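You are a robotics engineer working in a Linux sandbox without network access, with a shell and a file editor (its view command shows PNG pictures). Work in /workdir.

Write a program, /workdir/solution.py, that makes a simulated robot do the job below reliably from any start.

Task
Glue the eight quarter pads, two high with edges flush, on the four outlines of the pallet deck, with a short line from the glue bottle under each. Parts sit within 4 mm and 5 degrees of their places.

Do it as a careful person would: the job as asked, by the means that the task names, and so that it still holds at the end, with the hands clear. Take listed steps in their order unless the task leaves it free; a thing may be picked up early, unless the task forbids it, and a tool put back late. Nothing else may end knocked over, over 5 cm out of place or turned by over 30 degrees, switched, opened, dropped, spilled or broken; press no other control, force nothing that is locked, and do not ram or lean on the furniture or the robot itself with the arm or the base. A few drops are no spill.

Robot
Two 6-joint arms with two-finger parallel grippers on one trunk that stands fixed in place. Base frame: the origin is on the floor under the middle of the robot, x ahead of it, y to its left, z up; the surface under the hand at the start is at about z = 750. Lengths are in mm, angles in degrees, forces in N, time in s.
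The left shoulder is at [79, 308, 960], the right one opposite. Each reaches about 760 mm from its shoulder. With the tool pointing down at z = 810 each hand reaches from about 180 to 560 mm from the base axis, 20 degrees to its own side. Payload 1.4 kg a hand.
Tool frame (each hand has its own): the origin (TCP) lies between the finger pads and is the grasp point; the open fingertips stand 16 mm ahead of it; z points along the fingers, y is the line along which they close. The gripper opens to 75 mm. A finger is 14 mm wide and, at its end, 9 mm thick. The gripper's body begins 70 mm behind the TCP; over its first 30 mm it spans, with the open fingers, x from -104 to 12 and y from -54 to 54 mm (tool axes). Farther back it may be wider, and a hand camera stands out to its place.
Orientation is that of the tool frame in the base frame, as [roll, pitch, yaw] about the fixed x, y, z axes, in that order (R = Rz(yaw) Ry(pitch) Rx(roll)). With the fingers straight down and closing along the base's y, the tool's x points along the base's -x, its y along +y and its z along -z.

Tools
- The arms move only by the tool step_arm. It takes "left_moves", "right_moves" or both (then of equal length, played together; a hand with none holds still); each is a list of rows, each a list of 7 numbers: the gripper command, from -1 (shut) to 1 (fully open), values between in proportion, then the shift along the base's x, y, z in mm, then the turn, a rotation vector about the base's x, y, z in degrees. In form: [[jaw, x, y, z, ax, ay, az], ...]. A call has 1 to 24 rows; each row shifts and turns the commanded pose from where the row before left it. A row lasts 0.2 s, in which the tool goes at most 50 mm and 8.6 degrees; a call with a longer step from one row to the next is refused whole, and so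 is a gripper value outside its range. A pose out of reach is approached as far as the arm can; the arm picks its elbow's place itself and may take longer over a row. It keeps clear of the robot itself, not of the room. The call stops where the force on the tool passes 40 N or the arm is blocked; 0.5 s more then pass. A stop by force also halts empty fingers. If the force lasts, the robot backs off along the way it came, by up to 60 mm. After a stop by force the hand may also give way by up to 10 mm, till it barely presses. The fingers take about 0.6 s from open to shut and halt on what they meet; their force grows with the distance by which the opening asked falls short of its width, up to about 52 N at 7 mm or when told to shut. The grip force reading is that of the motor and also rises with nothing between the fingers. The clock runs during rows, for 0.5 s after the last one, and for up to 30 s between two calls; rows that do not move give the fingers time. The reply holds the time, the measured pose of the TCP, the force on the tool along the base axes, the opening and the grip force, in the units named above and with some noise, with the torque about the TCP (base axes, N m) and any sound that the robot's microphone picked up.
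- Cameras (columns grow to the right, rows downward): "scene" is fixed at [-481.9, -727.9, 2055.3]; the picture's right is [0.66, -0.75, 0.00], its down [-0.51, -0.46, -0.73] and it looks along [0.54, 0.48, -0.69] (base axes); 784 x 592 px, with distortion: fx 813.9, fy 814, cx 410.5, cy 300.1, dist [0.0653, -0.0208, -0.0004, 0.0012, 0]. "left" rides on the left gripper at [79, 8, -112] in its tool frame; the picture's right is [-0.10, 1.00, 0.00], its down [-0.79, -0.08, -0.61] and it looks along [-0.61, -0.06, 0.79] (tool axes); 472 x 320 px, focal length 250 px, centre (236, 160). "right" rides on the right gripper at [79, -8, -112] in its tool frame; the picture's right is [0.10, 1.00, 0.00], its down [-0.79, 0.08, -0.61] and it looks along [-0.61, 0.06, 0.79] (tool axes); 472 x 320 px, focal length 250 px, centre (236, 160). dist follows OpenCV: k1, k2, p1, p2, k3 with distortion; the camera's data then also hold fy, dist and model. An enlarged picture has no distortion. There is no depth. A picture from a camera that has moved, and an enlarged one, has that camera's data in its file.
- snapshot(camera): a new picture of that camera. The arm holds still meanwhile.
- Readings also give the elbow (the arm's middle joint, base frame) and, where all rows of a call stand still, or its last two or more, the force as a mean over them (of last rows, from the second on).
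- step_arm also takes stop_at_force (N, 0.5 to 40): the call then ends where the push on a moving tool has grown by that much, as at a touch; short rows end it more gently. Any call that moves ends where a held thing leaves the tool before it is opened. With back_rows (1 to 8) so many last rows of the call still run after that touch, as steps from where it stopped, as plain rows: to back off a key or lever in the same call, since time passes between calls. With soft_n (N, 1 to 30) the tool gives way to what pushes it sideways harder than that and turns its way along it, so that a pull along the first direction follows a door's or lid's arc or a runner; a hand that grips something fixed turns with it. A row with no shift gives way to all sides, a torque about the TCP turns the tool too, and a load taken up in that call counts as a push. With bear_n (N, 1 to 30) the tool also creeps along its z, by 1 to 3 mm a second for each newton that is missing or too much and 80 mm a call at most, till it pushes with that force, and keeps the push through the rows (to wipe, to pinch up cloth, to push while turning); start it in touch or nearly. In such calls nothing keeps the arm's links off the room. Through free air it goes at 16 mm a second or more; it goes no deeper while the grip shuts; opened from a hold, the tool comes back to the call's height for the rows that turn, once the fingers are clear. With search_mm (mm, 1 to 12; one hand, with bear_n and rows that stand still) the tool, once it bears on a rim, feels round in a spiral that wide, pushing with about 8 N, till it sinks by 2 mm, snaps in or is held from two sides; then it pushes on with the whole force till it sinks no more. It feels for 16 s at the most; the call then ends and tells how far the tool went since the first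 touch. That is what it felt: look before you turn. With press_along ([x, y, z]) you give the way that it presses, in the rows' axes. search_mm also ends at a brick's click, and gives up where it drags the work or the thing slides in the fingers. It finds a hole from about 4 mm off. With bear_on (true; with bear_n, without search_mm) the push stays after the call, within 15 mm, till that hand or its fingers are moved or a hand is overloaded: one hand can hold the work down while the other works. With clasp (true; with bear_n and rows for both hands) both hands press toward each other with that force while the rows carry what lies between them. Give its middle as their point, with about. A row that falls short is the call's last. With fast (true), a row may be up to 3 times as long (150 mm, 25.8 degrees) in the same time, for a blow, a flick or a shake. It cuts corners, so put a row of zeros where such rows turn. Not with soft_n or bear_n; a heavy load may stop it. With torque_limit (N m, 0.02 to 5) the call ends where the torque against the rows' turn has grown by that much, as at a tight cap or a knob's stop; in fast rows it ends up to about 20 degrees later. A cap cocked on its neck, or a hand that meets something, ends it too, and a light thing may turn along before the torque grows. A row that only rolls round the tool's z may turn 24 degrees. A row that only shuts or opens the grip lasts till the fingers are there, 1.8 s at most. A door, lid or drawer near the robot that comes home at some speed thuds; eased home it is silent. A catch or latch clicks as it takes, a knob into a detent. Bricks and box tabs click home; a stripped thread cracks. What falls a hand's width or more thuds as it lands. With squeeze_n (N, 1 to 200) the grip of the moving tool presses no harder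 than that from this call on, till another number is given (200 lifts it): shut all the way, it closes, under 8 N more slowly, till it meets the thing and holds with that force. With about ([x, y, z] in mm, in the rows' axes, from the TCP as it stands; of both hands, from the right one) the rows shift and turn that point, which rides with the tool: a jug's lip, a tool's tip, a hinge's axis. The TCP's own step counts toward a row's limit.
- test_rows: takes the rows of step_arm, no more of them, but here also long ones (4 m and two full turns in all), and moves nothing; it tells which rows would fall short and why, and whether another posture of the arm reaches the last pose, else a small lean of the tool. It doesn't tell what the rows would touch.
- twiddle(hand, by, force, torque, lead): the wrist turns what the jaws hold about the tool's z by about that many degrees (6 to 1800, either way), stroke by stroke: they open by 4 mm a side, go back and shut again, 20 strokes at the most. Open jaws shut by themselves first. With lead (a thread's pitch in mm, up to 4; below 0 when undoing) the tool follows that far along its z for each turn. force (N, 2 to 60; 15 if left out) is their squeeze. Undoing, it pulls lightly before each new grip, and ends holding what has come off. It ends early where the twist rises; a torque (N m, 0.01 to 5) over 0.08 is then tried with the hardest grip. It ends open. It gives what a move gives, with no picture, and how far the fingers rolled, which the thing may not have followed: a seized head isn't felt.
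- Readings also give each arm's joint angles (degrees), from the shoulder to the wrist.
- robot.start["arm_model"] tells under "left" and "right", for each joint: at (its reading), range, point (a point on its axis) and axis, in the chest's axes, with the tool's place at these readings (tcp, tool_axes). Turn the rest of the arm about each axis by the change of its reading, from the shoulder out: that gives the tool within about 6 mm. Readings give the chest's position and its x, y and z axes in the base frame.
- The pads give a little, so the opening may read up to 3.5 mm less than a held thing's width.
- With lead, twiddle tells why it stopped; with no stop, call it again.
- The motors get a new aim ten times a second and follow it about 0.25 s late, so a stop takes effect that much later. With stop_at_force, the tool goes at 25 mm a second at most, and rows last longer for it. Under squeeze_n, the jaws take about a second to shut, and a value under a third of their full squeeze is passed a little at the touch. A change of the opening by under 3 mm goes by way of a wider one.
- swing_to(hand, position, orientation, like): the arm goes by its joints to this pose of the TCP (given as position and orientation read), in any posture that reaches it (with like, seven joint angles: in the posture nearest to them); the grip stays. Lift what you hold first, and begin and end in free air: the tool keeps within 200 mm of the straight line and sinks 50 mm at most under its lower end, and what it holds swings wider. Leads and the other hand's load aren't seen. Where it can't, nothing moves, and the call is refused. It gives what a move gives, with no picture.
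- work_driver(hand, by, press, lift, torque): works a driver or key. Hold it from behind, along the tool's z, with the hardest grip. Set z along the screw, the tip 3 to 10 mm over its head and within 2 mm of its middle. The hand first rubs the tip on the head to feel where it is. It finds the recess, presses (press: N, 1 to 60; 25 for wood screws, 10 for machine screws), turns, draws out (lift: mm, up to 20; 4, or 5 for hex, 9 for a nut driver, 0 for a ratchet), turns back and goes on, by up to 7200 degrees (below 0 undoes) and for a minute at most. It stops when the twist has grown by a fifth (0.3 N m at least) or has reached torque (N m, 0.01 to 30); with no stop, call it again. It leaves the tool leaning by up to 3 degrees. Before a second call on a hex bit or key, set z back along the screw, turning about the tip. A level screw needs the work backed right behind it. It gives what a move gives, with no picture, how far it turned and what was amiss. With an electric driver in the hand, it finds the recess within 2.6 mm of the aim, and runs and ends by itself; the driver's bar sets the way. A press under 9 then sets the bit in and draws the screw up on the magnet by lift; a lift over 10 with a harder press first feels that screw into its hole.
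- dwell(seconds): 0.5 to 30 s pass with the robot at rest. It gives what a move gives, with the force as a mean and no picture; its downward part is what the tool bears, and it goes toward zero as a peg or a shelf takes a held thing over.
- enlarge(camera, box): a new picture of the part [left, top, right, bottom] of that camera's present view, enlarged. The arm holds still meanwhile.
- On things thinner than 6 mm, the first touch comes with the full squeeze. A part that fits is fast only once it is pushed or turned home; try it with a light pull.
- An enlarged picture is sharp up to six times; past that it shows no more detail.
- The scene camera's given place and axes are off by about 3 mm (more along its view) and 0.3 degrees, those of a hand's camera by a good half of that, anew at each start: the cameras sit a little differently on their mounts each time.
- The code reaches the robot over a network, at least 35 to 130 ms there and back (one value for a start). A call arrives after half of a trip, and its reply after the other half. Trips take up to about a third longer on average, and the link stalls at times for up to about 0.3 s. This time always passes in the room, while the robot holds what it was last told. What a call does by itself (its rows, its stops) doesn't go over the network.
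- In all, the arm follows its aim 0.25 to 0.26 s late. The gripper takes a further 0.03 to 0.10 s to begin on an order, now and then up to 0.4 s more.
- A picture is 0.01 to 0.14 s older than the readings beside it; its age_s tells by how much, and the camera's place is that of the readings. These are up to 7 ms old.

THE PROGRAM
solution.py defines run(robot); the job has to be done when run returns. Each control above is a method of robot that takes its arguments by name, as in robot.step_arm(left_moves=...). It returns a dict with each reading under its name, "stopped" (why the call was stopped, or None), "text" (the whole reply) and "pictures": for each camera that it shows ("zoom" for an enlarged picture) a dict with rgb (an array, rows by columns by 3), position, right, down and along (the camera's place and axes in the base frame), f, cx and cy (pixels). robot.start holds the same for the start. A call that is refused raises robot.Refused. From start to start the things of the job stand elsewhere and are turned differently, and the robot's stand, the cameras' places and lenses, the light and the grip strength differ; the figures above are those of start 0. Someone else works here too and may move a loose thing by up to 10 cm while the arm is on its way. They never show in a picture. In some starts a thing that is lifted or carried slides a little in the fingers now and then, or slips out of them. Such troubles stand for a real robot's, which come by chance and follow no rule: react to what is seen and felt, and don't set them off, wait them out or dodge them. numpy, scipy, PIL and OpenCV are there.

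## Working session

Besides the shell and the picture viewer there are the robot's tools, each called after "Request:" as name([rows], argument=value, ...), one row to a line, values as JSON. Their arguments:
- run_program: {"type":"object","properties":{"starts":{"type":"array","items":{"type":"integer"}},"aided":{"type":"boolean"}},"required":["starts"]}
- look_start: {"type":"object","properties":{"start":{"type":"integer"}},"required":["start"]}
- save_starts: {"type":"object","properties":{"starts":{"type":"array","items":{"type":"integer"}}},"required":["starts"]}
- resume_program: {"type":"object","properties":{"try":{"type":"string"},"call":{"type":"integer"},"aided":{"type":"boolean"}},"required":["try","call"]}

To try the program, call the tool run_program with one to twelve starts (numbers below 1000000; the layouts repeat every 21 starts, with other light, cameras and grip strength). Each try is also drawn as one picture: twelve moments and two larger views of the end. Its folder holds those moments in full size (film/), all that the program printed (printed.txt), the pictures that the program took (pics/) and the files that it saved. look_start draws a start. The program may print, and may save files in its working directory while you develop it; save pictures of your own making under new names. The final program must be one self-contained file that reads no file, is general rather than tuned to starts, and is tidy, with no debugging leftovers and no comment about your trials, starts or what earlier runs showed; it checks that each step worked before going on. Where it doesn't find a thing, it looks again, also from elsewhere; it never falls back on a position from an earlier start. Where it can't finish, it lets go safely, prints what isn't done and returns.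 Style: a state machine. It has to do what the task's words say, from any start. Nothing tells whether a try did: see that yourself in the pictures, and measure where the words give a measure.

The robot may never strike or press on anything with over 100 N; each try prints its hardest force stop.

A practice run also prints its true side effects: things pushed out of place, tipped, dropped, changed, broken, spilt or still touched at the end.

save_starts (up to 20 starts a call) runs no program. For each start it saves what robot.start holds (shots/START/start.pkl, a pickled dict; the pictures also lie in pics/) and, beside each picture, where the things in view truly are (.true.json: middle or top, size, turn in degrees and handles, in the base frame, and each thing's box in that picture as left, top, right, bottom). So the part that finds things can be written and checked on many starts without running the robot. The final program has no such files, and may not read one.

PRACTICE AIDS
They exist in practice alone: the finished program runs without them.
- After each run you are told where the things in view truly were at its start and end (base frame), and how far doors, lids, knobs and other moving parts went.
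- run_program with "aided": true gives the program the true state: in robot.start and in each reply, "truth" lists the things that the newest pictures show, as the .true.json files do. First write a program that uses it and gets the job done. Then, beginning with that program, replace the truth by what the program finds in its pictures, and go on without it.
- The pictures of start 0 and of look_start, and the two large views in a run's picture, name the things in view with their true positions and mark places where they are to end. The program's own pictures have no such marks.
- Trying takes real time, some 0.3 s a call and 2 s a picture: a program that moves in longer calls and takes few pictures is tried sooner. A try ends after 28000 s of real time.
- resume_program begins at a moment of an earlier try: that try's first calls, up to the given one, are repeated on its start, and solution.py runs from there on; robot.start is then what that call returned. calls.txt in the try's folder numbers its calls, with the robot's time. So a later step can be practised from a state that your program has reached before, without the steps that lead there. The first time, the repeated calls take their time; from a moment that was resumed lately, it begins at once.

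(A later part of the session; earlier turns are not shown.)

```bash
cd /workdir; ls; wc -l src/*; cat src/10_base.py
```

```text
dev
pics
runs
shots
solution.py
src
start0
tmp
  236 src/10_base.py
  323 src/20_vision.py
  222 src/30_arm.py
  384 src/40_plan.py
  437 src/50_job.py
 1602 total
"""Glue eight quarter pads, two high and flush, on the four outlines of the pallet deck.

The job is a state machine (class Job, at the end). Lengths are in mm and angles in degrees.
Poses are 4 x 4 matrices in the base frame; most helpers also take stacks of them.
"""
from collections import namedtuple
from dataclasses import dataclass
from itertools import product

import cv2
import numpy as np
from numpy.linalg import inv, norm
from scipy.ndimage import map_coordinates
from scipy.optimize import least_squares, linear_sum_assignment
from scipy.spatial.transform import Rotation

# ------------------------------------------------------------------------------------ the things

TABLE = 750.0
PAD = np.array([50.0, 26.5, 15.0])          # half sizes; a pad's frame lies in its middle
DECK = np.array([150.0, 100.0, 7.5])        # half sizes; the deck's frame lies on its top
DECK_TOP = 773.0
OUTLINES = [(x, y) for y in (61.5, -61.5) for x in (-88.0, 88.0)]
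OUTLINE = (51.5, 28.0)                      # half sizes, to the middle of the printed line
BOTTLE_RADIUS = 21.0                        # the bottle's frame lies at its tip, which points down
BOTTLE_LENGTH = 142.0
LABEL = (78.0, 128.0)                       # the black band, measured from the tip
HOLDER_FLOOR, HOLDER_RIM = 768.0, 821.0
BENCH = ((-425.0, 470.0), (-150.0, 380.0))  # the free work top round the deck, in the deck's frame


class Trouble(Exception):
    """A step didn't work as it should."""


# -------------------------------------------------------------------------------------- geometry

X, Y, Z = 0, 1, 2


def shift(x=0.0, y=0.0, z=0.0):
    offset = np.stack(np.broadcast_arrays(x, y, z), -1)
    pose = np.tile(np.eye(4), offset.shape[:-1] + (1, 1))
    pose[..., :3, 3] = offset
    return pose


def turn(axis, degrees):
    angle = np.radians(degrees)
    pose = np.tile(np.eye(4), np.shape(angle) + (1, 1))
    i, j = (axis + 1) % 3, (axis + 2) % 3
    pose[..., i, i] = pose[..., j, j] = np.cos(angle)
    pose[..., j, i], pose[..., i, j] = np.sin(angle), -np.sin(angle)
    return pose


def twist(step):
    """The pose for a shift and a rotation vector (six numbers)."""
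    step = np.asarray(step, float)
    pose = shift(*step[..., :3].T)
    pose[..., :3, :3] = Rotation.from_rotvec(step[..., 3:], degrees=True).as_matrix()
    return pose


def untwist(pose):
    rotation = Rotation.from_matrix(pose[..., :3, :3]).as_rotvec(degrees=True)
    return np.concatenate([pose[..., :3, 3], rotation], -1)


def step_between(a, b):
    """The shift and the turn, along the base axes, that lead from one pose to another."""
    step = untwist(b @ inv(a))
    step[..., :3] = b[..., :3, 3] - a[..., :3, 3]
    return step


def apply(pose, points):
    return np.asarray(points) @ np.swapaxes(pose[..., :3, :3], -1, -2) + pose[..., None, :3, 3]


def flat(x, y, z, yaw=0.0):
    return shift(x, y, z) @ turn(Z, yaw)


def heading(vector):
    return np.degrees(np.arctan2(vector[..., 1], vector[..., 0]))


def levelled(pose, z):
    return flat(pose[0, 3], pose[1, 3], z, heading(pose[:3, 0]))


def apart(a, b):
    """The distance between two poses as seen from above."""
    return norm(a[..., :2, 3] - b[..., :2, 3], axis=-1)


def raised(pose, by):
    return shift(z=by) @ pose


def combinations(*values):
    return np.array(list(product(*values)), float).T


def pointing(tilt):
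    """Fingers down and leaning towards +x by tilt, with the camera on the -x side."""
    return turn(Y, 180.0 - np.asarray(tilt))


# An upright solid in its own frame: a box of half sizes `half`, its sides rounded out by `radius`.
Solid = namedtuple("Solid", "pose half radius", defaults=(0.0,))


def block(frame, xs, ys, zs):
    low, high = np.array([xs, ys, zs], float).T
    return Solid(frame @ shift(*(low + high) / 2), (high - low) / 2)


def column(place, radius, bottom, top):
    middle = shift(place[0, 3], place[1, 3], (bottom + top) / 2)
    return Solid(middle, np.array([0.0, 0.0, (top - bottom) / 2]), radius)


def distance(points, solids):
    """The signed distance from each point to the nearest of the solids."""
    def outside(a, b):
        return np.hypot(np.maximum(a, 0), np.maximum(b, 0)) + np.minimum(np.maximum(a, b), 0)

    nearest = np.full(points.shape[:-1], np.inf)
    for pose, half, radius in solids:
        d = np.abs((points - pose[:3, 3]) @ pose[:3, :3]) - half
        nearest = np.minimum(nearest, outside(outside(d[..., 0], d[..., 1]) - radius, d[..., 2]))
    return nearest


def rim(half, spacing, gap=0.0):
    """Points along the sides of a rectangle at z = 0, and their outward normals."""
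    points, normals = [], []
    for axis, sign in product((X, Y), (-1, 1)):
        length = half[1 - axis] - gap
        for along in np.linspace(-length, length, int(2 * length / spacing) + 1):
            normals.append(sign * np.eye(3)[axis])
            points.append(normals[-1] * half[axis] + np.eye(3)[1 - axis] * along)
    return np.array(points), np.array(normals)


# ------------------------------------------------------------------------------------ kinematics

UPPER_ARM, FOREARM, FOREARM_BEND = 264.0, np.hypot(245, 60), np.degrees(np.arctan2(60, 245))
WRIST_TO_TCP = shift(44.0, 0.0, 166.3)
LONGEST_SPAN = 513.5        # from shoulder to forearm's end; the elbow is never quite straight
JOINT_RANGE = np.array([[-148, -88, FOREARM_BEND + 12, -86, 3, -117], [173, 118, 173, 86, 177, 117]])
JOINT_STIFFNESS = np.array([80, 80, 80, 10, 10, 10.0])      # N m per radian
JOINT_FRICTION = np.array([0.25, 0.75, 0.55, 0.35, 0.3, 0.35])   # as a lag in degrees
FINGERTIP = 16.0
SHELF = block(np.eye(4), (-78, 163), (-431, 431), (802, 864))    # the robot's own shoulder plate


def joint_margin(q):
    return np.minimum(q - JOINT_RANGE[0], JOINT_RANGE[1] - q).min(-1)


def finger(sign, opening):
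    """The corners of one finger's cross-sections, in the tool frame."""
    sections = ((FINGERTIP, -7, 7, 9), (0, -12, 7, 9), (-22, -32, 9, 13), (-46, -56, 11, 20), (-70, -80, 12, 27))
    return np.array([(x, sign * (opening / 2 + y), z)
                     for z, back, front, thick in sections for x in (back, front) for y in (0, thick)])


class Chain:
    """The kinematics of one arm (side 1: left, -1: right), whose stand may be a little off."""

    def __init__(self, side, stand_error=np.zeros(6)):
        self.side = side
        self.stand = shift(60.0, 300.0 * side, 960.0) @ twist(stand_error)

    def links(self, q):
        """The frames of shoulder, elbow, forearm's end, wrist and tool."""
        q = np.moveaxis(np.asarray(q), -1, 0)
        shoulder = self.stand @ turn(Z, -self.side * q[0]) @ shift(20.0)
        elbow = shoulder @ turn(Y, q[1]) @ shift(z=UPPER_ARM)
        forearm = elbow @ turn(Y, q[2] - 90) @ shift(245.0, 0.0, 60.0)
        wrist = forearm @ turn(Y, q[3] - 90) @ shift(z=-74.0)
        hand = wrist @ turn(X, self.side * (q[4] - 90)) @ turn(Z, self.side * q[5]) @ turn(Y, 180.0)
        return shoulder, elbow, forearm, wrist, hand @ WRIST_TO_TCP

    def forward(self, q):
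        return self.links(q)[-1]

    def inverse(self, pose):
        """The joint angles for a tool pose; out of reach, the arm is stretched towards it."""
        def corner(a, b, opposite):
            return np.degrees(np.arccos(np.clip((a * a + b * b - opposite ** 2) / (2 * a * b), -1, 1)))

        hand = inv(self.stand) @ pose @ inv(WRIST_TO_TCP)
        wrist = hand[..., :3, 3]
        swing = heading(wrist)
        r = turn(Z, -swing) @ hand @ turn(Y, 180.0)
        pitch = np.arctan2(r[..., 0, 2], r[..., 2, 2])
        lean = -np.degrees(np.arcsin(np.clip(r[..., 1, 2], -1, 1)))
        spin = np.degrees(np.arctan2(r[..., 1, 0], r[..., 1, 1]))
        out = norm(wrist[..., :2], axis=-1) - 20 + 74 * np.sin(pitch)
        up = wrist[..., 2] + 74 * np.cos(pitch)
        span = np.minimum(np.hypot(out, up), LONGEST_SPAN)
        shoulder = np.degrees(np.arctan2(out, up)) - corner(UPPER_ARM, span, FOREARM)
        elbow = 180 - corner(UPPER_ARM, FOREARM, span) + FOREARM_BEND
        nod = np.degrees(pitch) - shoulder - elbow + 180
        return np.stack([-self.side * swing, shoulder, elbow, nod, 90 + self.side * lean, self.side * spin], -1)

    def weight_moments(self, q):
        """How hard the arm's own weight bears on each joint, in rough units."""
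        frames = self.links(q)
        r = [(frame[..., :3, 3] * frames[0][..., :3, 0]).sum(-1) / 100 for frame in frames]
        masses = [((r[0] + r[1]) / 2, 1.4), ((r[1] + r[2]) / 2, 1.0), (r[3], 0.8), ((r[3] + r[4]) / 2, 0.7)]
        moments = [sum((at - r[j]) * mass for at, mass in masses[j:]) for j in range(3)]
        sideways = 0.6 * self.side * (frames[4][..., :3, 2] * frames[0][..., :3, 1]).sum(-1)
        return np.stack([0 * sideways, *moments, sideways, 0 * sideways], -1)

    def give(self, q, force, point):
        """How far the joints give way when the hand exerts a force at a point of the tool frame."""
        places = apply(self.forward(q[:, None] + np.vstack([np.zeros(6), 0.01 * np.eye(6)])), [point])[:, :, 0]
        levers = (places[:, 1:] - places[:, :1]) / np.radians(0.01) / 1000
        return np.degrees(levers @ np.asarray(force, float) / JOINT_STIFFNESS)

    def clearance(self, q, opening, solids, load=None):
        """The gap between the solids and balls that cover the arm, its hand and what that holds."""
        _, elbow, forearm, wrist, tool = self.links(q)
        hand = [(*point, 1.5) for sign in (-1, 1) for point in finger(sign, opening)]
        hand += [(x, y, -87, 21) for x in (-88, -60, -32, -4) for y in (-45, -15, 15, 45)]
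        hand += [(-44, 0, -128, 42), (-44, 0, -166, 42), (40, 0, -115, 16), (84, 0, -119, 29)]
        hand = np.array(hand, float) if load is None else np.vstack([hand, load])
        centres = np.concatenate([apply(tool, hand[:, :3]), apply(wrist, [(55, 0, 0)]), apply(elbow, [(0, 0, 0)]),
                                  apply(forearm, [(0, 0, 0), (-70, 0, 0), (-140, 0, 0)])], -2)
        return (distance(centres, solids) - np.r_[hand[:, 3], 44, 50, 45, 40, 40]).min(-1)
```

```bash
cd /workdir; cat src/20_vision.py
```

```text
# ---------------------------------------------------------------------------------------- vision

# Points on the edges of a model, with the way along each edge, the way out, and what it looks like.
Edges = namedtuple("Edges", "points along outward respond")
Fit = namedtuple("Fit", "pose shown found information")


def camera_pose(picture):
    pose = shift(*picture["position"])
    pose[:3, :3] = np.array([picture["right"], picture["down"], picture["along"]]).T
    return pose


def shape_of(solid):
    """Points all over the box round a solid."""
    return apply(solid.pose, combinations(*[np.linspace(-1, 1, 7)] * 3).T * (solid.half + [solid.radius, solid.radius, 0]))


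class View:
    """A picture, the pose of its camera, and the part of it that the robot's own hand leaves free."""

    def __init__(self, picture, camera, hand_parts=()):
        self.rgb = np.asarray(picture["rgb"], np.float32)
        self.camera, self.eye = camera, camera[:3, 3]
        self.focal = np.array([picture["f"], picture.get("fy", picture["f"])])
        self.centre = np.array([picture["cx"], picture["cy"]]) - 0.5
        self.dist = picture.get("dist", np.zeros(5))
        self.frame = np.zeros(self.rgb.shape[:2], np.uint8)
        self.frame[3:-3, 3:-3] = 1
        self.free = self.without(hand_parts, self.frame)

    def pixels(self, points):
        local = (points - self.eye) @ self.camera[:3, :3]
        ray = np.clip(local[..., :2] / np.maximum(local[..., 2:], 1.0), -3, 3)
        u, v = ray[..., 0], ray[..., 1]
        k1, k2, p1, p2, k3 = self.dist
        r = np.minimum(u * u + v * v, 0.6)
        gain = 1 + r * (k1 + r * (k2 + r * k3))
        bent = np.stack([u * gain + 2 * p1 * u * v + p2 * (r + 2 * u * u),
                         v * gain + 2 * p2 * u * v + p1 * (r + 2 * v * v)], -1)
        return bent * self.focal + self.centre

    def without(self, shapes, mask=None):
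        """The free part of the picture, less these convex shapes (each a set of points)."""
        mask = (self.free if mask is None else mask).copy()
        for shape in shapes:
            ahead = shape[(shape - self.eye) @ self.camera[:3, 2] > 0]
            if len(ahead):
                outline = cv2.convexHull(np.round(self.pixels(ahead)).astype(np.int32))
                cv2.fillConvexPoly(mask, outline, 0)
                cv2.polylines(mask, [outline], True, 0, 5)
        return mask

    def sample(self, image, pixels):
        grid = pixels.reshape(-1, pixels.shape[-2], 2).astype(np.float32)
        return cv2.remap(image, grid, None, cv2.INTER_LINEAR).reshape(pixels.shape[:-1] + image.shape[2:])

    def shows(self, points, mask=None):
        return self.sample(self.free if mask is None else mask, self.pixels(points)) > 0

    def cardboard(self):
        """From -1 to 1 for each pixel: how much it looks like a lit cardboard top."""
        rgb = cv2.GaussianBlur(self.rgb, (0, 0), 0.8)
        amount = orange(rgb)
        tinted = amount > 0.35 * rgb[..., 0] + 5
        bright = np.percentile(amount[tinted], 92) if tinted.any() else 255.0
        return (np.clip((amount / bright - 0.35) * 5, 0, 1) * tinted * 2 - 1).astype(np.float32)


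def orange(rgb):
    return rgb[..., 0] - rgb[..., 2]


# Each of the next four rates every place along colour profiles that cross an edge outwards
# (two samples a pixel); zero means "not here".

def printed_line(profiles):
    level = np.log(profiles[..., 0] + 5)
    dip = np.minimum(level[:, :-12], level[:, 12:]) - level[:, 6:-6]
    tinted = orange(profiles) > 0.3 * profiles[..., 0] + 5
    return dip * (dip > 0.03) * tinted[:, :-12] * tinted[:, 12:]


def cardboard_edge(profiles):
    amount = orange(profiles)
    inside = amount[:, 3:-9]
    drop = inside - amount[:, 9:-3]
    sharp = (drop > 0.13 * inside + 3) & (amount[:, :-12] > 0.55 * amount.max(1, keepdims=True))
    sharp &= amount[:, :-12] > 0.3 * profiles[:, :-12, 0] + 5
    passed = np.cumsum((np.cumsum(sharp, 1) > 0) & ~sharp, 1) > 0
    return drop * (sharp & ~passed)


def faint_edge(profiles):
    level = np.log(profiles + 8)
    step = norm(level[:, 8:-4] - level[:, 4:-8], axis=-1)
    return np.sqrt(step) * (step > 0.05)


def label_edge(profiles):
    level = profiles.mean(-1)
    rise = level[:, 9:-3] - level[:, 3:-9]
    return rise * (rise > 0.2 * level[:, 3:-9] + 4) / (level[:, :-12] + 30)


def measure(view, pose, edges, reach):
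    """For the edges found within `reach` pixels: how far off they lie, and how a twist moves them."""
    at = view.pixels(apply(pose, edges.points))
    along = view.pixels(apply(pose, edges.points + 0.1 * edges.along)) - at
    along /= norm(along, axis=1, keepdims=True) + 1e-9
    across = along[:, ::-1] * [1, -1]
    out = view.pixels(apply(pose, edges.points + 0.1 * edges.outward)) - at
    across *= np.sign((across * out).sum(1, keepdims=True))
    steps = np.arange(-reach - 3, reach + 3.1, 0.5)
    grid = at[:, None] + steps[:, None] * across[:, None]
    profiles = sum(view.sample(view.rgb, grid + k * along[:, None]) for k in (-1.5, 0, 1.5)) / 3
    response = edges.respond(cv2.GaussianBlur(profiles, (7, 1), 1.2))
    steps = steps[6:-6]
    peak = (response * np.exp(-0.5 * (steps / reach) ** 2)).argmax(1)
    near = response * (np.abs(np.arange(len(steps)) - peak[:, None]) <= 4)
    weight = np.maximum(near - 0.5 * near.max(1, keepdims=True), 0)
    found = (weight.sum(1) > 0) & (peak > 0) & (peak < len(steps) - 1)
    offset = (weight * steps).sum(1) / (weight.sum(1) + 1e-9)
    moved = view.pixels(apply(pose @ twist(np.eye(6) * 0.01), edges.points))
    slope = ((moved - at) * across).sum(-1).T / 0.01
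    return offset[found], slope[found]


def track(view, pose, model, spread, reaches=(8, 5, 3, 2.5)):
    """Fit a model to the picture. `model(pose)` lists its edges in view; `spread` is the doubt
    about the given pose, for the shift along and the turn about its own axes."""
    prior = np.diag(1 / (np.asarray(spread, float) + 1e-4) ** 2)
    state = np.zeros(6)
    for reach in reaches:
        now = pose @ twist(state)
        groups = [edges for edges in model(now) if len(edges.points)]
        if not groups:
            return Fit(pose, 0, 0, prior)
        offset, slope = (np.concatenate(part) for part in zip(*[measure(view, now, e, reach) for e in groups]))
        step, scale = np.zeros(6), float(reach)
        for _ in range(6):
            weight = 1 / (1 + ((offset - slope @ step) / scale) ** 2) ** 2
            information = slope.T @ (slope * weight[:, None]) + prior
            step = np.linalg.solve(information, slope.T @ (offset * weight) - prior @ state)
            scale = max(0.7 * scale, reach / 3)
        state += step
    found = int((np.abs(offset - slope @ step) < 1.0).sum())
    return Fit(pose @ twist(state), sum(len(edges.points) for edges in groups), found, information)


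def flat_edges(view, pose, points, normals, respond, mask):
    keep = view.shows(apply(pose, points), mask)
    return Edges(points[keep], np.cross([0, 0, 1.0], normals[keep]), normals[keep], respond)


def outline_edges(view, frame, place, mask=None):
    """The printed outline round `place`, which is given in `frame`."""
    points, normals = rim(OUTLINE, 4.0, 3.0)
    return flat_edges(view, frame, apply(place, points), normals @ place[:3, :3].T, printed_line, mask)


def top_edges(view, frame, pad=np.eye(4), mask=None):
    """The edges of the top of a pad, whose pose is given in `frame`."""
    points, normals = rim(PAD, 4.0, 3.0)
    return flat_edges(view, frame, apply(pad @ shift(z=PAD[Z]), points), normals @ pad[:3, :3].T, cardboard_edge, mask)


def by_contrast(view, frame, edges):
    """Split the edges of a top into strong ones, over a side face in view, and those that may be faint."""
    points, along, outward, _ = edges
    towards = apply(inv(frame), [view.eye]) - points
    strong = (towards * outward).sum(1) > 0.12 * norm(towards, axis=1)
    return [Edges(points[part], along[part], outward[part], respond)
            for part, respond in ((strong, cardboard_edge), (~strong, faint_edge))]


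def rectangles(view, evidence, plane, area, half, cell, least):
    """Rectangles in an area of a level plane that the evidence (an image, -1 to 1) fills, best first."""
    xs, ys = (np.arange(low - 60, high + 60, cell) for low, high in area)
    points = apply(plane, np.stack(np.broadcast_arrays(xs, ys[:, None], 0.0), -1))
    steep = view.eye[Z] - plane[Z, 3] > 0.25 * norm(points - view.eye, axis=-1)
    plan = (view.sample(evidence, view.pixels(points)) * steep).astype(np.float32)
    size = int(norm(half[:2]) / cell) + 5
    u, v = np.meshgrid(*[np.arange(-size, size + 1) * cell] * 2)
    angles = np.arange(0, 180, 10.0)
    scores = []
    for angle in np.radians(angles):
        beyond = np.maximum(np.abs(u * np.cos(angle) + v * np.sin(angle)) - half[X],
                            np.abs(v * np.cos(angle) - u * np.sin(angle)) - half[Y])
        inside, round_it = beyond < 0, (beyond > 0.5 * cell) & (beyond < 3 * cell)
        pattern = inside / inside.sum() - 0.6 * round_it / round_it.sum()
        scores.append(cv2.filter2D(plan, -1, pattern.astype(np.float32), borderType=cv2.BORDER_CONSTANT))
    best, which = np.max(scores, 0), np.argmax(scores, 0)
    found = []
    while best.max() > least and len(found) < 14:
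        row, col = np.unravel_index(best.argmax(), best.shape)
        found.append(plane @ flat(xs[col], ys[row], 0.0, angles[which[row, col]]))
        best[np.hypot(xs - xs[col], ys[:, None] - ys[row]) < 1.7 * half[Y]] = -1
    return found


def fit_deck(view, guess):
    """The bare deck near a rough guess, by its four outlines; None if they aren't there."""
    def model(pose):
        return [outline_edges(view, pose, shift(x, y)) for x, y in OUTLINES]

    starts = [guess @ shift(x, y) for x, y in ((0, 0), (12, 0), (-12, 0), (0, 12), (0, -12))]
    fits = [track(view, start, model, (30, 30, 20, 4, 4, 6), (12, 12, 8, 5, 3, 2.5)) for start in starts]
    fit = max(fits, key=lambda fit: fit.found)
    return fit if fit.found > max(110, 0.5 * fit.shown) else None


def deck_candidates(view):
    """Large cardboard rectangles within the robot's reach, with their y axes away from it."""
    found = rectangles(view, view.cardboard() * view.free, shift(z=DECK_TOP), ((0, 750), (-750, 750)), DECK + 8, 7.0, 0.3)
    found = [pose for pose in found if norm(pose[:2, 3]) < 720][:3]
    return [pose if pose[:2, 1] @ pose[:2, 3] > 0 else pose @ turn(Z, 180.0) for pose in found]


def fit_pad(view, guess, spread=(15, 15, 2, 0.3, 0.3, 15), reaches=(8, 5, 3, 2.5), mask=None):
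    """A loose pad near a guess; None unless most of its top's edges are found."""
    fit = track(view, guess, lambda pose: [top_edges(view, pose, mask=mask)], spread, reaches)
    if fit.found < max(42, 0.7 * fit.shown):
        return None
    points, normals = rim(PAD, 10.0, 6.0)
    towards = apply(inv(fit.pose), [view.eye]) - points
    facing = (towards * normals).sum(1) > 0.2 * norm(towards, axis=1)
    top = view.sample(view.rgb, view.pixels(apply(fit.pose, points - 8 * normals + [0, 0, PAD[Z]])))[:, 0]
    sides = view.sample(view.rgb, view.pixels(apply(fit.pose, points)))[facing, 0]
    return fit if len(sides) == 0 or np.median(sides) < 0.75 * np.median(top) else None


def fit_held_pad(view, guess):
    """The pad between the fingers, where it should be or else slid some way."""
    def model(pose):
        return by_contrast(view, pose, top_edges(view, pose))

    fits = [track(view, guess, model, (2, 3, 1.5, 1, 1.5, 1.5), (10, 6, 4, 2.5, 2))]
    if fits[0].found < 0.9 * fits[0].shown:
        slides = product((0, -6, 6), (0, -8), (0, -10, 10))
        fits += [track(view, guess @ twist([x, 0, z, 0, pitch, 0]), model, (6, 3, 6, 1, 8, 1.5), (20, 12, 6, 4, 2.5, 2))
                 for x, z, pitch in slides]
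    fit = max(fits, key=lambda fit: fit.found - 0.5 * fit.shown + 2 * (fit is fits[0]))
    return fit if fit.found >= max(22, 0.65 * fit.shown) else None


def pad_has_slid(view, pose, tolerance):
    """Whether the near end of a held pad is farther than so many pixels from where it was."""
    edges = by_contrast(view, pose, top_edges(view, pose))[0]
    if len(edges.points) < 6:
        return False
    offsets, _ = measure(view, pose, edges, tolerance + 4)
    return (np.abs(offsets) < tolerance).sum() < 0.5 * len(edges.points)


def glue_on(view, surface):
    """For each millimetre along a pad's place, how many across it are white."""
    x, y = np.meshgrid(np.arange(-45.0, 46), np.arange(-22.0, 23))
    colour = view.sample(view.rgb, view.pixels(apply(surface, np.stack([x, y, 0 * x + 1], -1))))
    blue = colour[..., 2] / (colour[..., 0] + 1)
    return ((blue > np.median(blue) + 0.2) & (colour[..., 2] > 1.25 * np.median(colour[..., 2]))).sum(0)


def bottle_edges(view, pose, mask=None):
    """The edges of the bottle's black band: its two ends and its two sides."""
    eye = apply(inv(pose), [view.eye])[0]
    edge_on = np.degrees(np.arccos(BOTTLE_RADIUS / max(norm(eye[:2]), BOTTLE_RADIUS)))
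    angles = np.linspace(-0.75, 0.75, 13) * edge_on
    heights = np.linspace(LABEL[0] + 3, LABEL[1] - 3, 10)
    places = [(angle, z, end) for z, end in zip(LABEL, (-1, 1)) for angle in angles]
    places += [(sign * edge_on, z, 0) for sign in (-1, 1) for z in heights]
    angle, z, end = np.array(places).T
    frames = flat(0.0, 0.0, z, heading(eye) + angle) @ shift(BOTTLE_RADIUS)
    radial, around, up, points = np.moveaxis(frames[:, :3], -1, 0)
    keep = view.shows(apply(pose, points), mask)
    along, outward = np.where(end[:, None], around, up), np.where(end[:, None], end[:, None] * up, radial)
    return [Edges(points[keep], along[keep], outward[keep], label_edge)]


def fit_bottle(view, guess, spread=(15, 15, 1.5, 0.3, 0.3, 0), reaches=(8, 5, 3, 2.5), share=0.75):
    fit = track(view, guess, lambda pose: bottle_edges(view, pose), spread, reaches)
    return fit if fit.found >= max(16, share * fit.shown) else None


def find_bottle(view, deck):
    """The bottle, upright in its holder, anywhere on the bench; None if the picture doesn't show it."""
    x, y = combinations(*[np.arange(*span, 4.0) for span in BENCH])
    tips = apply(deck, np.c_[x, y, 0 * x + HOLDER_FLOOR - DECK_TOP])
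    caps = (tips + [0, 0, BOTTLE_LENGTH]).reshape(len(np.unique(x)), -1, 3)
    colour = view.sample(view.rgb, view.pixels(caps)).reshape(-1, 3)
    tips = tips[view.shows(caps).ravel() & (colour.min(1) > 0.7 * colour.max(1)) & (colour.min(1) > 110)]
    if not len(tips):
        return None
    frames = flat(*tips.T, heading(view.eye - tips))

    def level(heights):
        z, angle = combinations(heights, np.radians([-50, -17, 17, 50]))
        points = apply(frames, np.c_[BOTTLE_RADIUS * np.cos(angle), BOTTLE_RADIUS * np.sin(angle), z])
        return np.percentile(view.sample(view.rgb, view.pixels(points)).mean(-1), 40, axis=1)

    band = np.maximum(level([LABEL[0] + 5, LABEL[0] + 9]), level([LABEL[1] - 5, LABEL[1] - 9]))
    score = np.minimum(level([LABEL[0] - 6]), level([LABEL[1] + 6])) / (band + 15)
    for _ in range(3):
        tip = tips[score.argmax()]
        fit = fit_bottle(view, shift(*tip)) if score.max() > 1.3 else None
        if fit and fit.shown > 35:
            return fit
        score[norm(tips - tip, axis=1) < 25] = 0
    return None


def find_pads(view, deck, hidden=()):
    """The pads that lie flat on the bench, as far as the picture shows them beside the hidden shapes."""
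    mask = view.without(hidden)
    evidence = view.cardboard() * view.without([shape_of(Solid(deck, DECK + [10, 12, -7]))], mask)
    found = []
    for top in rectangles(view, evidence, levelled(deck, TABLE + 2 * PAD[Z]), BENCH, PAD, 4.0, 0.65):
        fit = fit_pad(view, raised(top, -PAD[Z]), mask=mask)
        if fit and all(apart(fit.pose, other) > 45 for other in found):
            found.append(fit.pose)
    return found
```

```bash
cd /workdir; cat src/30_arm.py
```

```text
# ------------------------------------------------------------------------------------------ arms

OPEN = 75.0
Load = namedtuple("Load", "balls weight middle")     # in the tool frame
Sighting = namedtuple("Sighting", "arm reading rising deck doubt")   # the deck in the camera's frame


class Arm:
    """One arm. The poses given to it and by it are true ones, as far as it is calibrated."""

    # Its errors: the joints' zeros, their sag and their play, the camera's mount, the arm's stand.
    USUAL = np.r_[[0] * 6, 0, 0.04, 0, 0.1, 0.2, 0, 0.12, [0.05] * 5, [0] * 12]
    DOUBT = np.r_[1.0, 1.0, 1.0, 2.5, 1.5, 2.5, 0.01, 0.04, 0.04, 0.3, 0.3, 0.01, [0.05] * 6,
                  [2.0] * 3, [0.2] * 3, 4.0, 4.0, 2.0, 0.6, 0.6, 0.01]

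    def __init__(self, robot, hand):
        self.robot, self.hand = robot, hand
        self.side = 1 if hand == "left" else -1
        self.motors = self.chain = Chain(self.side)
        self.errors = self.USUAL.copy()
        self.reply = robot.start
        self.aim = self.read_pose()
        self.mount = inv(self.aim) @ camera_pose(robot.start["pictures"][hand])
        self.lag = np.array([-JOINT_FRICTION, JOINT_FRICTION])   # for joints that go down, and up
        self.rising = np.zeros(6, int)
        self.jaw = OPEN
        self.load = None
        self.rest = self.motors.stand @ turn(Z, 60.0 * self.side) @ shift(260.0, 0.0, 70.0) @ pointing(15.0)

    # -- readings

    def read_pose(self):
        pose = shift(*self.reply[f"{self.hand}_position"])
        pose[:3, :3] = Rotation.from_euler("xyz", self.reply[f"{self.hand}_orientation"], degrees=True).as_matrix()
        return pose

    def deviation(self, reading, rising, errors):
        """What to add to the motors' readings to get the true joint angles."""
        return errors[:6] + errors[6:12] * self.motors.weight_moments(reading) - errors[12:18] * (2 * rising - 1)

    def tool_and_camera(self, reading, rising, errors):
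        tool = Chain(self.side, errors[24:]).forward(reading + self.deviation(reading, rising, errors))
        return tool, tool @ self.mount @ twist(errors[18:24])

    @property
    def q(self):
        reading = self.motors.inverse(self.read_pose())
        return reading + self.deviation(reading, self.rising, self.errors)

    @property
    def pose(self):
        return self.chain.forward(self.q)

    @property
    def opening(self):
        return self.reply[f"{self.hand}_gripper_width"]

    def look(self):
        picture = self.robot.snapshot(camera=self.hand)["pictures"][self.hand]
        reading = self.motors.inverse(camera_pose(picture) @ inv(self.mount))
        tool, camera = self.tool_and_camera(reading, self.rising, self.errors)
        body = shape_of(block(np.eye(4), (-104, 12), (-54, 54), (-100, -70)))
        parts = [apply(tool, part) for part in (finger(-1, self.opening), finger(1, self.opening), body)]
        view = View(picture, camera, parts + [shape_of(SHELF)])
        view.reading, view.tool = reading, tool
        return view

    def effort(self, poses, opening, solids, load=None):
        """A cost for each pose that grows near the joints' limits and the solids; inf where it can't be."""
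        q = self.chain.inverse(poses)
        margin = joint_margin(q)
        cost = np.full(margin.shape, np.inf)
        within = margin > 3
        if within.any():
            room = self.chain.clearance(q[within], opening, solids, load)
            strain = 30 * np.exp(-margin[within] / 7) + 40 * np.exp((JOINT_RANGE[0, 2] - q[within, 2]) / 12)
            cost[within] = np.where(room > 0, 25 * np.exp(-np.abs(room) / 5) + strain, np.inf)
        return cost

    # -- motion

    def send(self, steps, **options):
        """Play the steps; long ones are split into rows."""
        rows = []
        for step in steps:
            parts = int(max(norm(step[:3]) / 49, norm(step[3:]) / 8.4)) + 1
            rows += [[2 * self.jaw / OPEN - 1, *(step / parts).tolist()]] * parts
        for first in range(0, len(rows), 24):
            try:
                self.reply = self.robot.step_arm(**{f"{self.hand}_moves": rows[first:first + 24]}, **options)
            except self.robot.Refused as refusal:
                raise Trouble(f"a move was refused: {refusal}") from None
            if self.reply["stopped"] or "out of reach" in self.reply["text"]:
                self.aim = self.read_pose()
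                raise Trouble(f"the {self.hand} arm stopped short: {self.reply['stopped'] or 'out of reach'}")
            for row in rows[first:first + 24]:
                turned = twist([0, 0, 0, *row[4:]]) @ self.aim
                turned[:3, 3] = self.aim[:3, 3] + row[1:4]
                self.aim = turned

    def paced(self, path, speed):
        """Joint angles along a path, one set for each row: `speed` mm a row, eased at both ends."""
        poses = self.chain.forward(path)
        steps = step_between(poses[:-1], poses[1:])
        cost = np.maximum(norm(steps[:, :3], axis=1) / speed, norm(steps[:, 3:], axis=1) / min(7.5, speed / 3))
        gone = np.r_[0, np.cumsum(cost + 1e-9)]
        rows = np.arange(int(gone[-1]) + (3 if gone[-1] > 1 else 2))
        shares = np.cumsum(np.minimum(1, np.minimum((rows + 1) / 1.8, (len(rows) - rows) / 2.8)))
        return np.stack([np.interp(shares / shares[-1] * gone[-1], gone, joint) for joint in path.T], -1)

    def follow(self, path, speed, push=None, at=(0, 0, 0)):
        """Go along a path of joint angles, with the aims led ahead by what friction and load take.
        `push` is the force to exert at the point `at` of the tool frame, where the move touches."""
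        rows, last = self.paced(path, speed), self.q
        rising = []
        for q in rows:
            moves = np.abs(q - last) > 0.03
            self.rising = np.where(moves, q > last, self.rising)
            last = np.where(moves, q, last)
            rising.append(self.rising)
        rising = np.array(rising)
        aims = rows - self.deviation(rows - self.errors[:6], rising, self.errors) + self.lag[rising, np.arange(6)]
        if self.load:
            aims += self.chain.give(rows, (0, 0, self.load.weight), self.load.middle)
        if push is not None:
            aims += self.chain.give(rows, push, at)
        poses = np.concatenate([self.aim[None], self.motors.forward(aims)])
        self.send(np.vstack([step_between(poses[:-1], poses[1:]), np.zeros((1, 6))]))
        if push is None:
            self.lag[self.rising, np.arange(6)] += np.clip(rows[-1] - self.q, -0.5, 0.5)
            usual = np.array([-JOINT_FRICTION, JOINT_FRICTION])
            self.lag = np.clip(self.lag, usual - 1.3, usual + 1.3)

    def line(self, *goals, speed=20.0, **contact):
        """Move the tool straight to one pose after the other."""
        shares = np.linspace(0, 1, 16)[:, None]
        poses = [a @ twist(shares * untwist(inv(a) @ b)) for a, b in zip((self.pose, *goals), goals)]
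        self.follow(np.clip(self.chain.inverse(np.concatenate(poses)), *JOINT_RANGE), speed, **contact)

    def settle(self, goal, within):
        """Make up for what the last move fell short of its goal."""
        for _ in range(3):
            if norm(step_between(self.pose, goal)[:3]) > within:
                self.line(goal, speed=8.0)

    def above(self, goal, height):
        """The pose from which the shoulder alone lowers the tool to the goal."""
        q = self.chain.inverse(goal)
        q[1] -= np.degrees(height / (norm(goal[:2, 3] - self.chain.stand[:2, 3]) - 20))
        return self.chain.forward(q)

    def touch_down(self, goal, force):
        """From just above: trim the wrist, which sticks least, then lower by the shoulder alone."""
        joints, needs = np.eye(6)[[1, 3, 4, 5]], [X, Y, Z, 5]
        for attempt in range(6):
            q = self.q
            effects = step_between(self.pose[None].repeat(4, 0), self.chain.forward(q + 0.01 * joints))[:, needs] / 0.01
            turns = np.linalg.solve(effects.T, step_between(self.pose, goal)[needs])
            if norm(turns[1:] @ effects[1:]) < 0.6 + 0.15 * attempt or attempt == 5:
                break
            turns[np.abs(turns) < [0, 0.1, 0.15, 0.5]] = 0
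            self.follow(np.array([q, q + turns[1:] @ joints[1:]]), 8.0)
        self.follow(np.array([q, q + (turns[0] + 0.15) * joints[0]]), 3.0, push=(0, 0, -force))

    def travel(self, goal, solids, speed=45.0):
        """Go to a pose by the lowest way that clears the solids."""
        start, end = self.q, np.clip(self.chain.inverse(goal), *JOINT_RANGE)
        u = np.linspace(0, 1, 61)
        across = self.chain.forward(start + np.clip((u[:, None] - 0.12) / 0.76, 0, 1) * (end - start))
        arch = np.clip(np.minimum(u, 1 - u) / 0.22, 0, 1)
        least_lack, way = np.inf, None
        for height in (0, 25, 50, 80, 120, 170, 230):
            path = np.clip(self.chain.inverse(raised(across, height * arch)), *JOINT_RANGE)
            room = self.chain.clearance(path, max(self.jaw, self.opening), solids, self.load and self.load.balls)
            lack = (np.minimum(14, np.minimum(room[0] + 80 * u, room[-1] + 80 * (1 - u)) - 1) - room).max()
            if lack < least_lack - 1:
                least_lack, way = lack, path
            if lack <= 0:
                break
        if least_lack > 12:
            raise Trouble(f"no free way for the {self.hand} arm")
        self.follow(way, speed)
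        if np.abs(self.q - way[-1]).max() > 2.5:     # the robot's aim isn't what it was taken to be
            self.lag = np.array([-JOINT_FRICTION, JOINT_FRICTION])
            self.aim = self.motors.forward(self.motors.inverse(self.read_pose()) + self.lag[self.rising, np.arange(6)])
            self.line(goal)

    def grip(self, opening, squeeze=25.0):
        self.jaw = opening
        self.send(np.zeros((2, 6)), squeeze_n=squeeze)

    def wait(self, seconds):
        self.reply = self.robot.dwell(seconds=float(np.clip(seconds, 0.5, 30)))


def calibrate(arms, sightings, deck):
    """Fit the arms' errors and the deck's pose to sightings of the deck; returns that pose."""
    arms = [arm for arm in arms if any(sighting.arm is arm for sighting in sightings)]
    floor = np.diag([0.5, 0.5, 0.4, 0.08, 0.08, 0.08]) ** 2

    def unpack(x):
        return deck @ flat(x[0], x[1], 0.0, x[2]), x[3:].reshape(len(arms), -1)

    def residuals(x):
        pose, scores = unpack(x)
        parts = [x[3:]]
        for arm, score in zip(arms, scores):
            readings, rising, seen, doubt = map(np.array, zip(*[s[1:] for s in sightings if s.arm is arm]))
            _, cameras = arm.tool_and_camera(readings, rising, Arm.USUAL + score * Arm.DOUBT)
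            error = untwist(inv(cameras @ seen) @ pose)
            error = np.linalg.solve(np.linalg.cholesky(doubt + floor), error[..., None]).ravel()
            parts.append(error / (1 + (error / 6) ** 2) ** 0.25)
        return np.concatenate(parts)

    start = np.r_[0, 0, 0, np.ravel([(arm.errors - Arm.USUAL) / Arm.DOUBT for arm in arms])]
    deck, scores = unpack(least_squares(residuals, start, ftol=1e-4).x)
    for arm, score in zip(arms, scores):
        arm.errors = Arm.USUAL + score * Arm.DOUBT
        arm.chain = Chain(arm.side, arm.errors[24:])
    return deck
```

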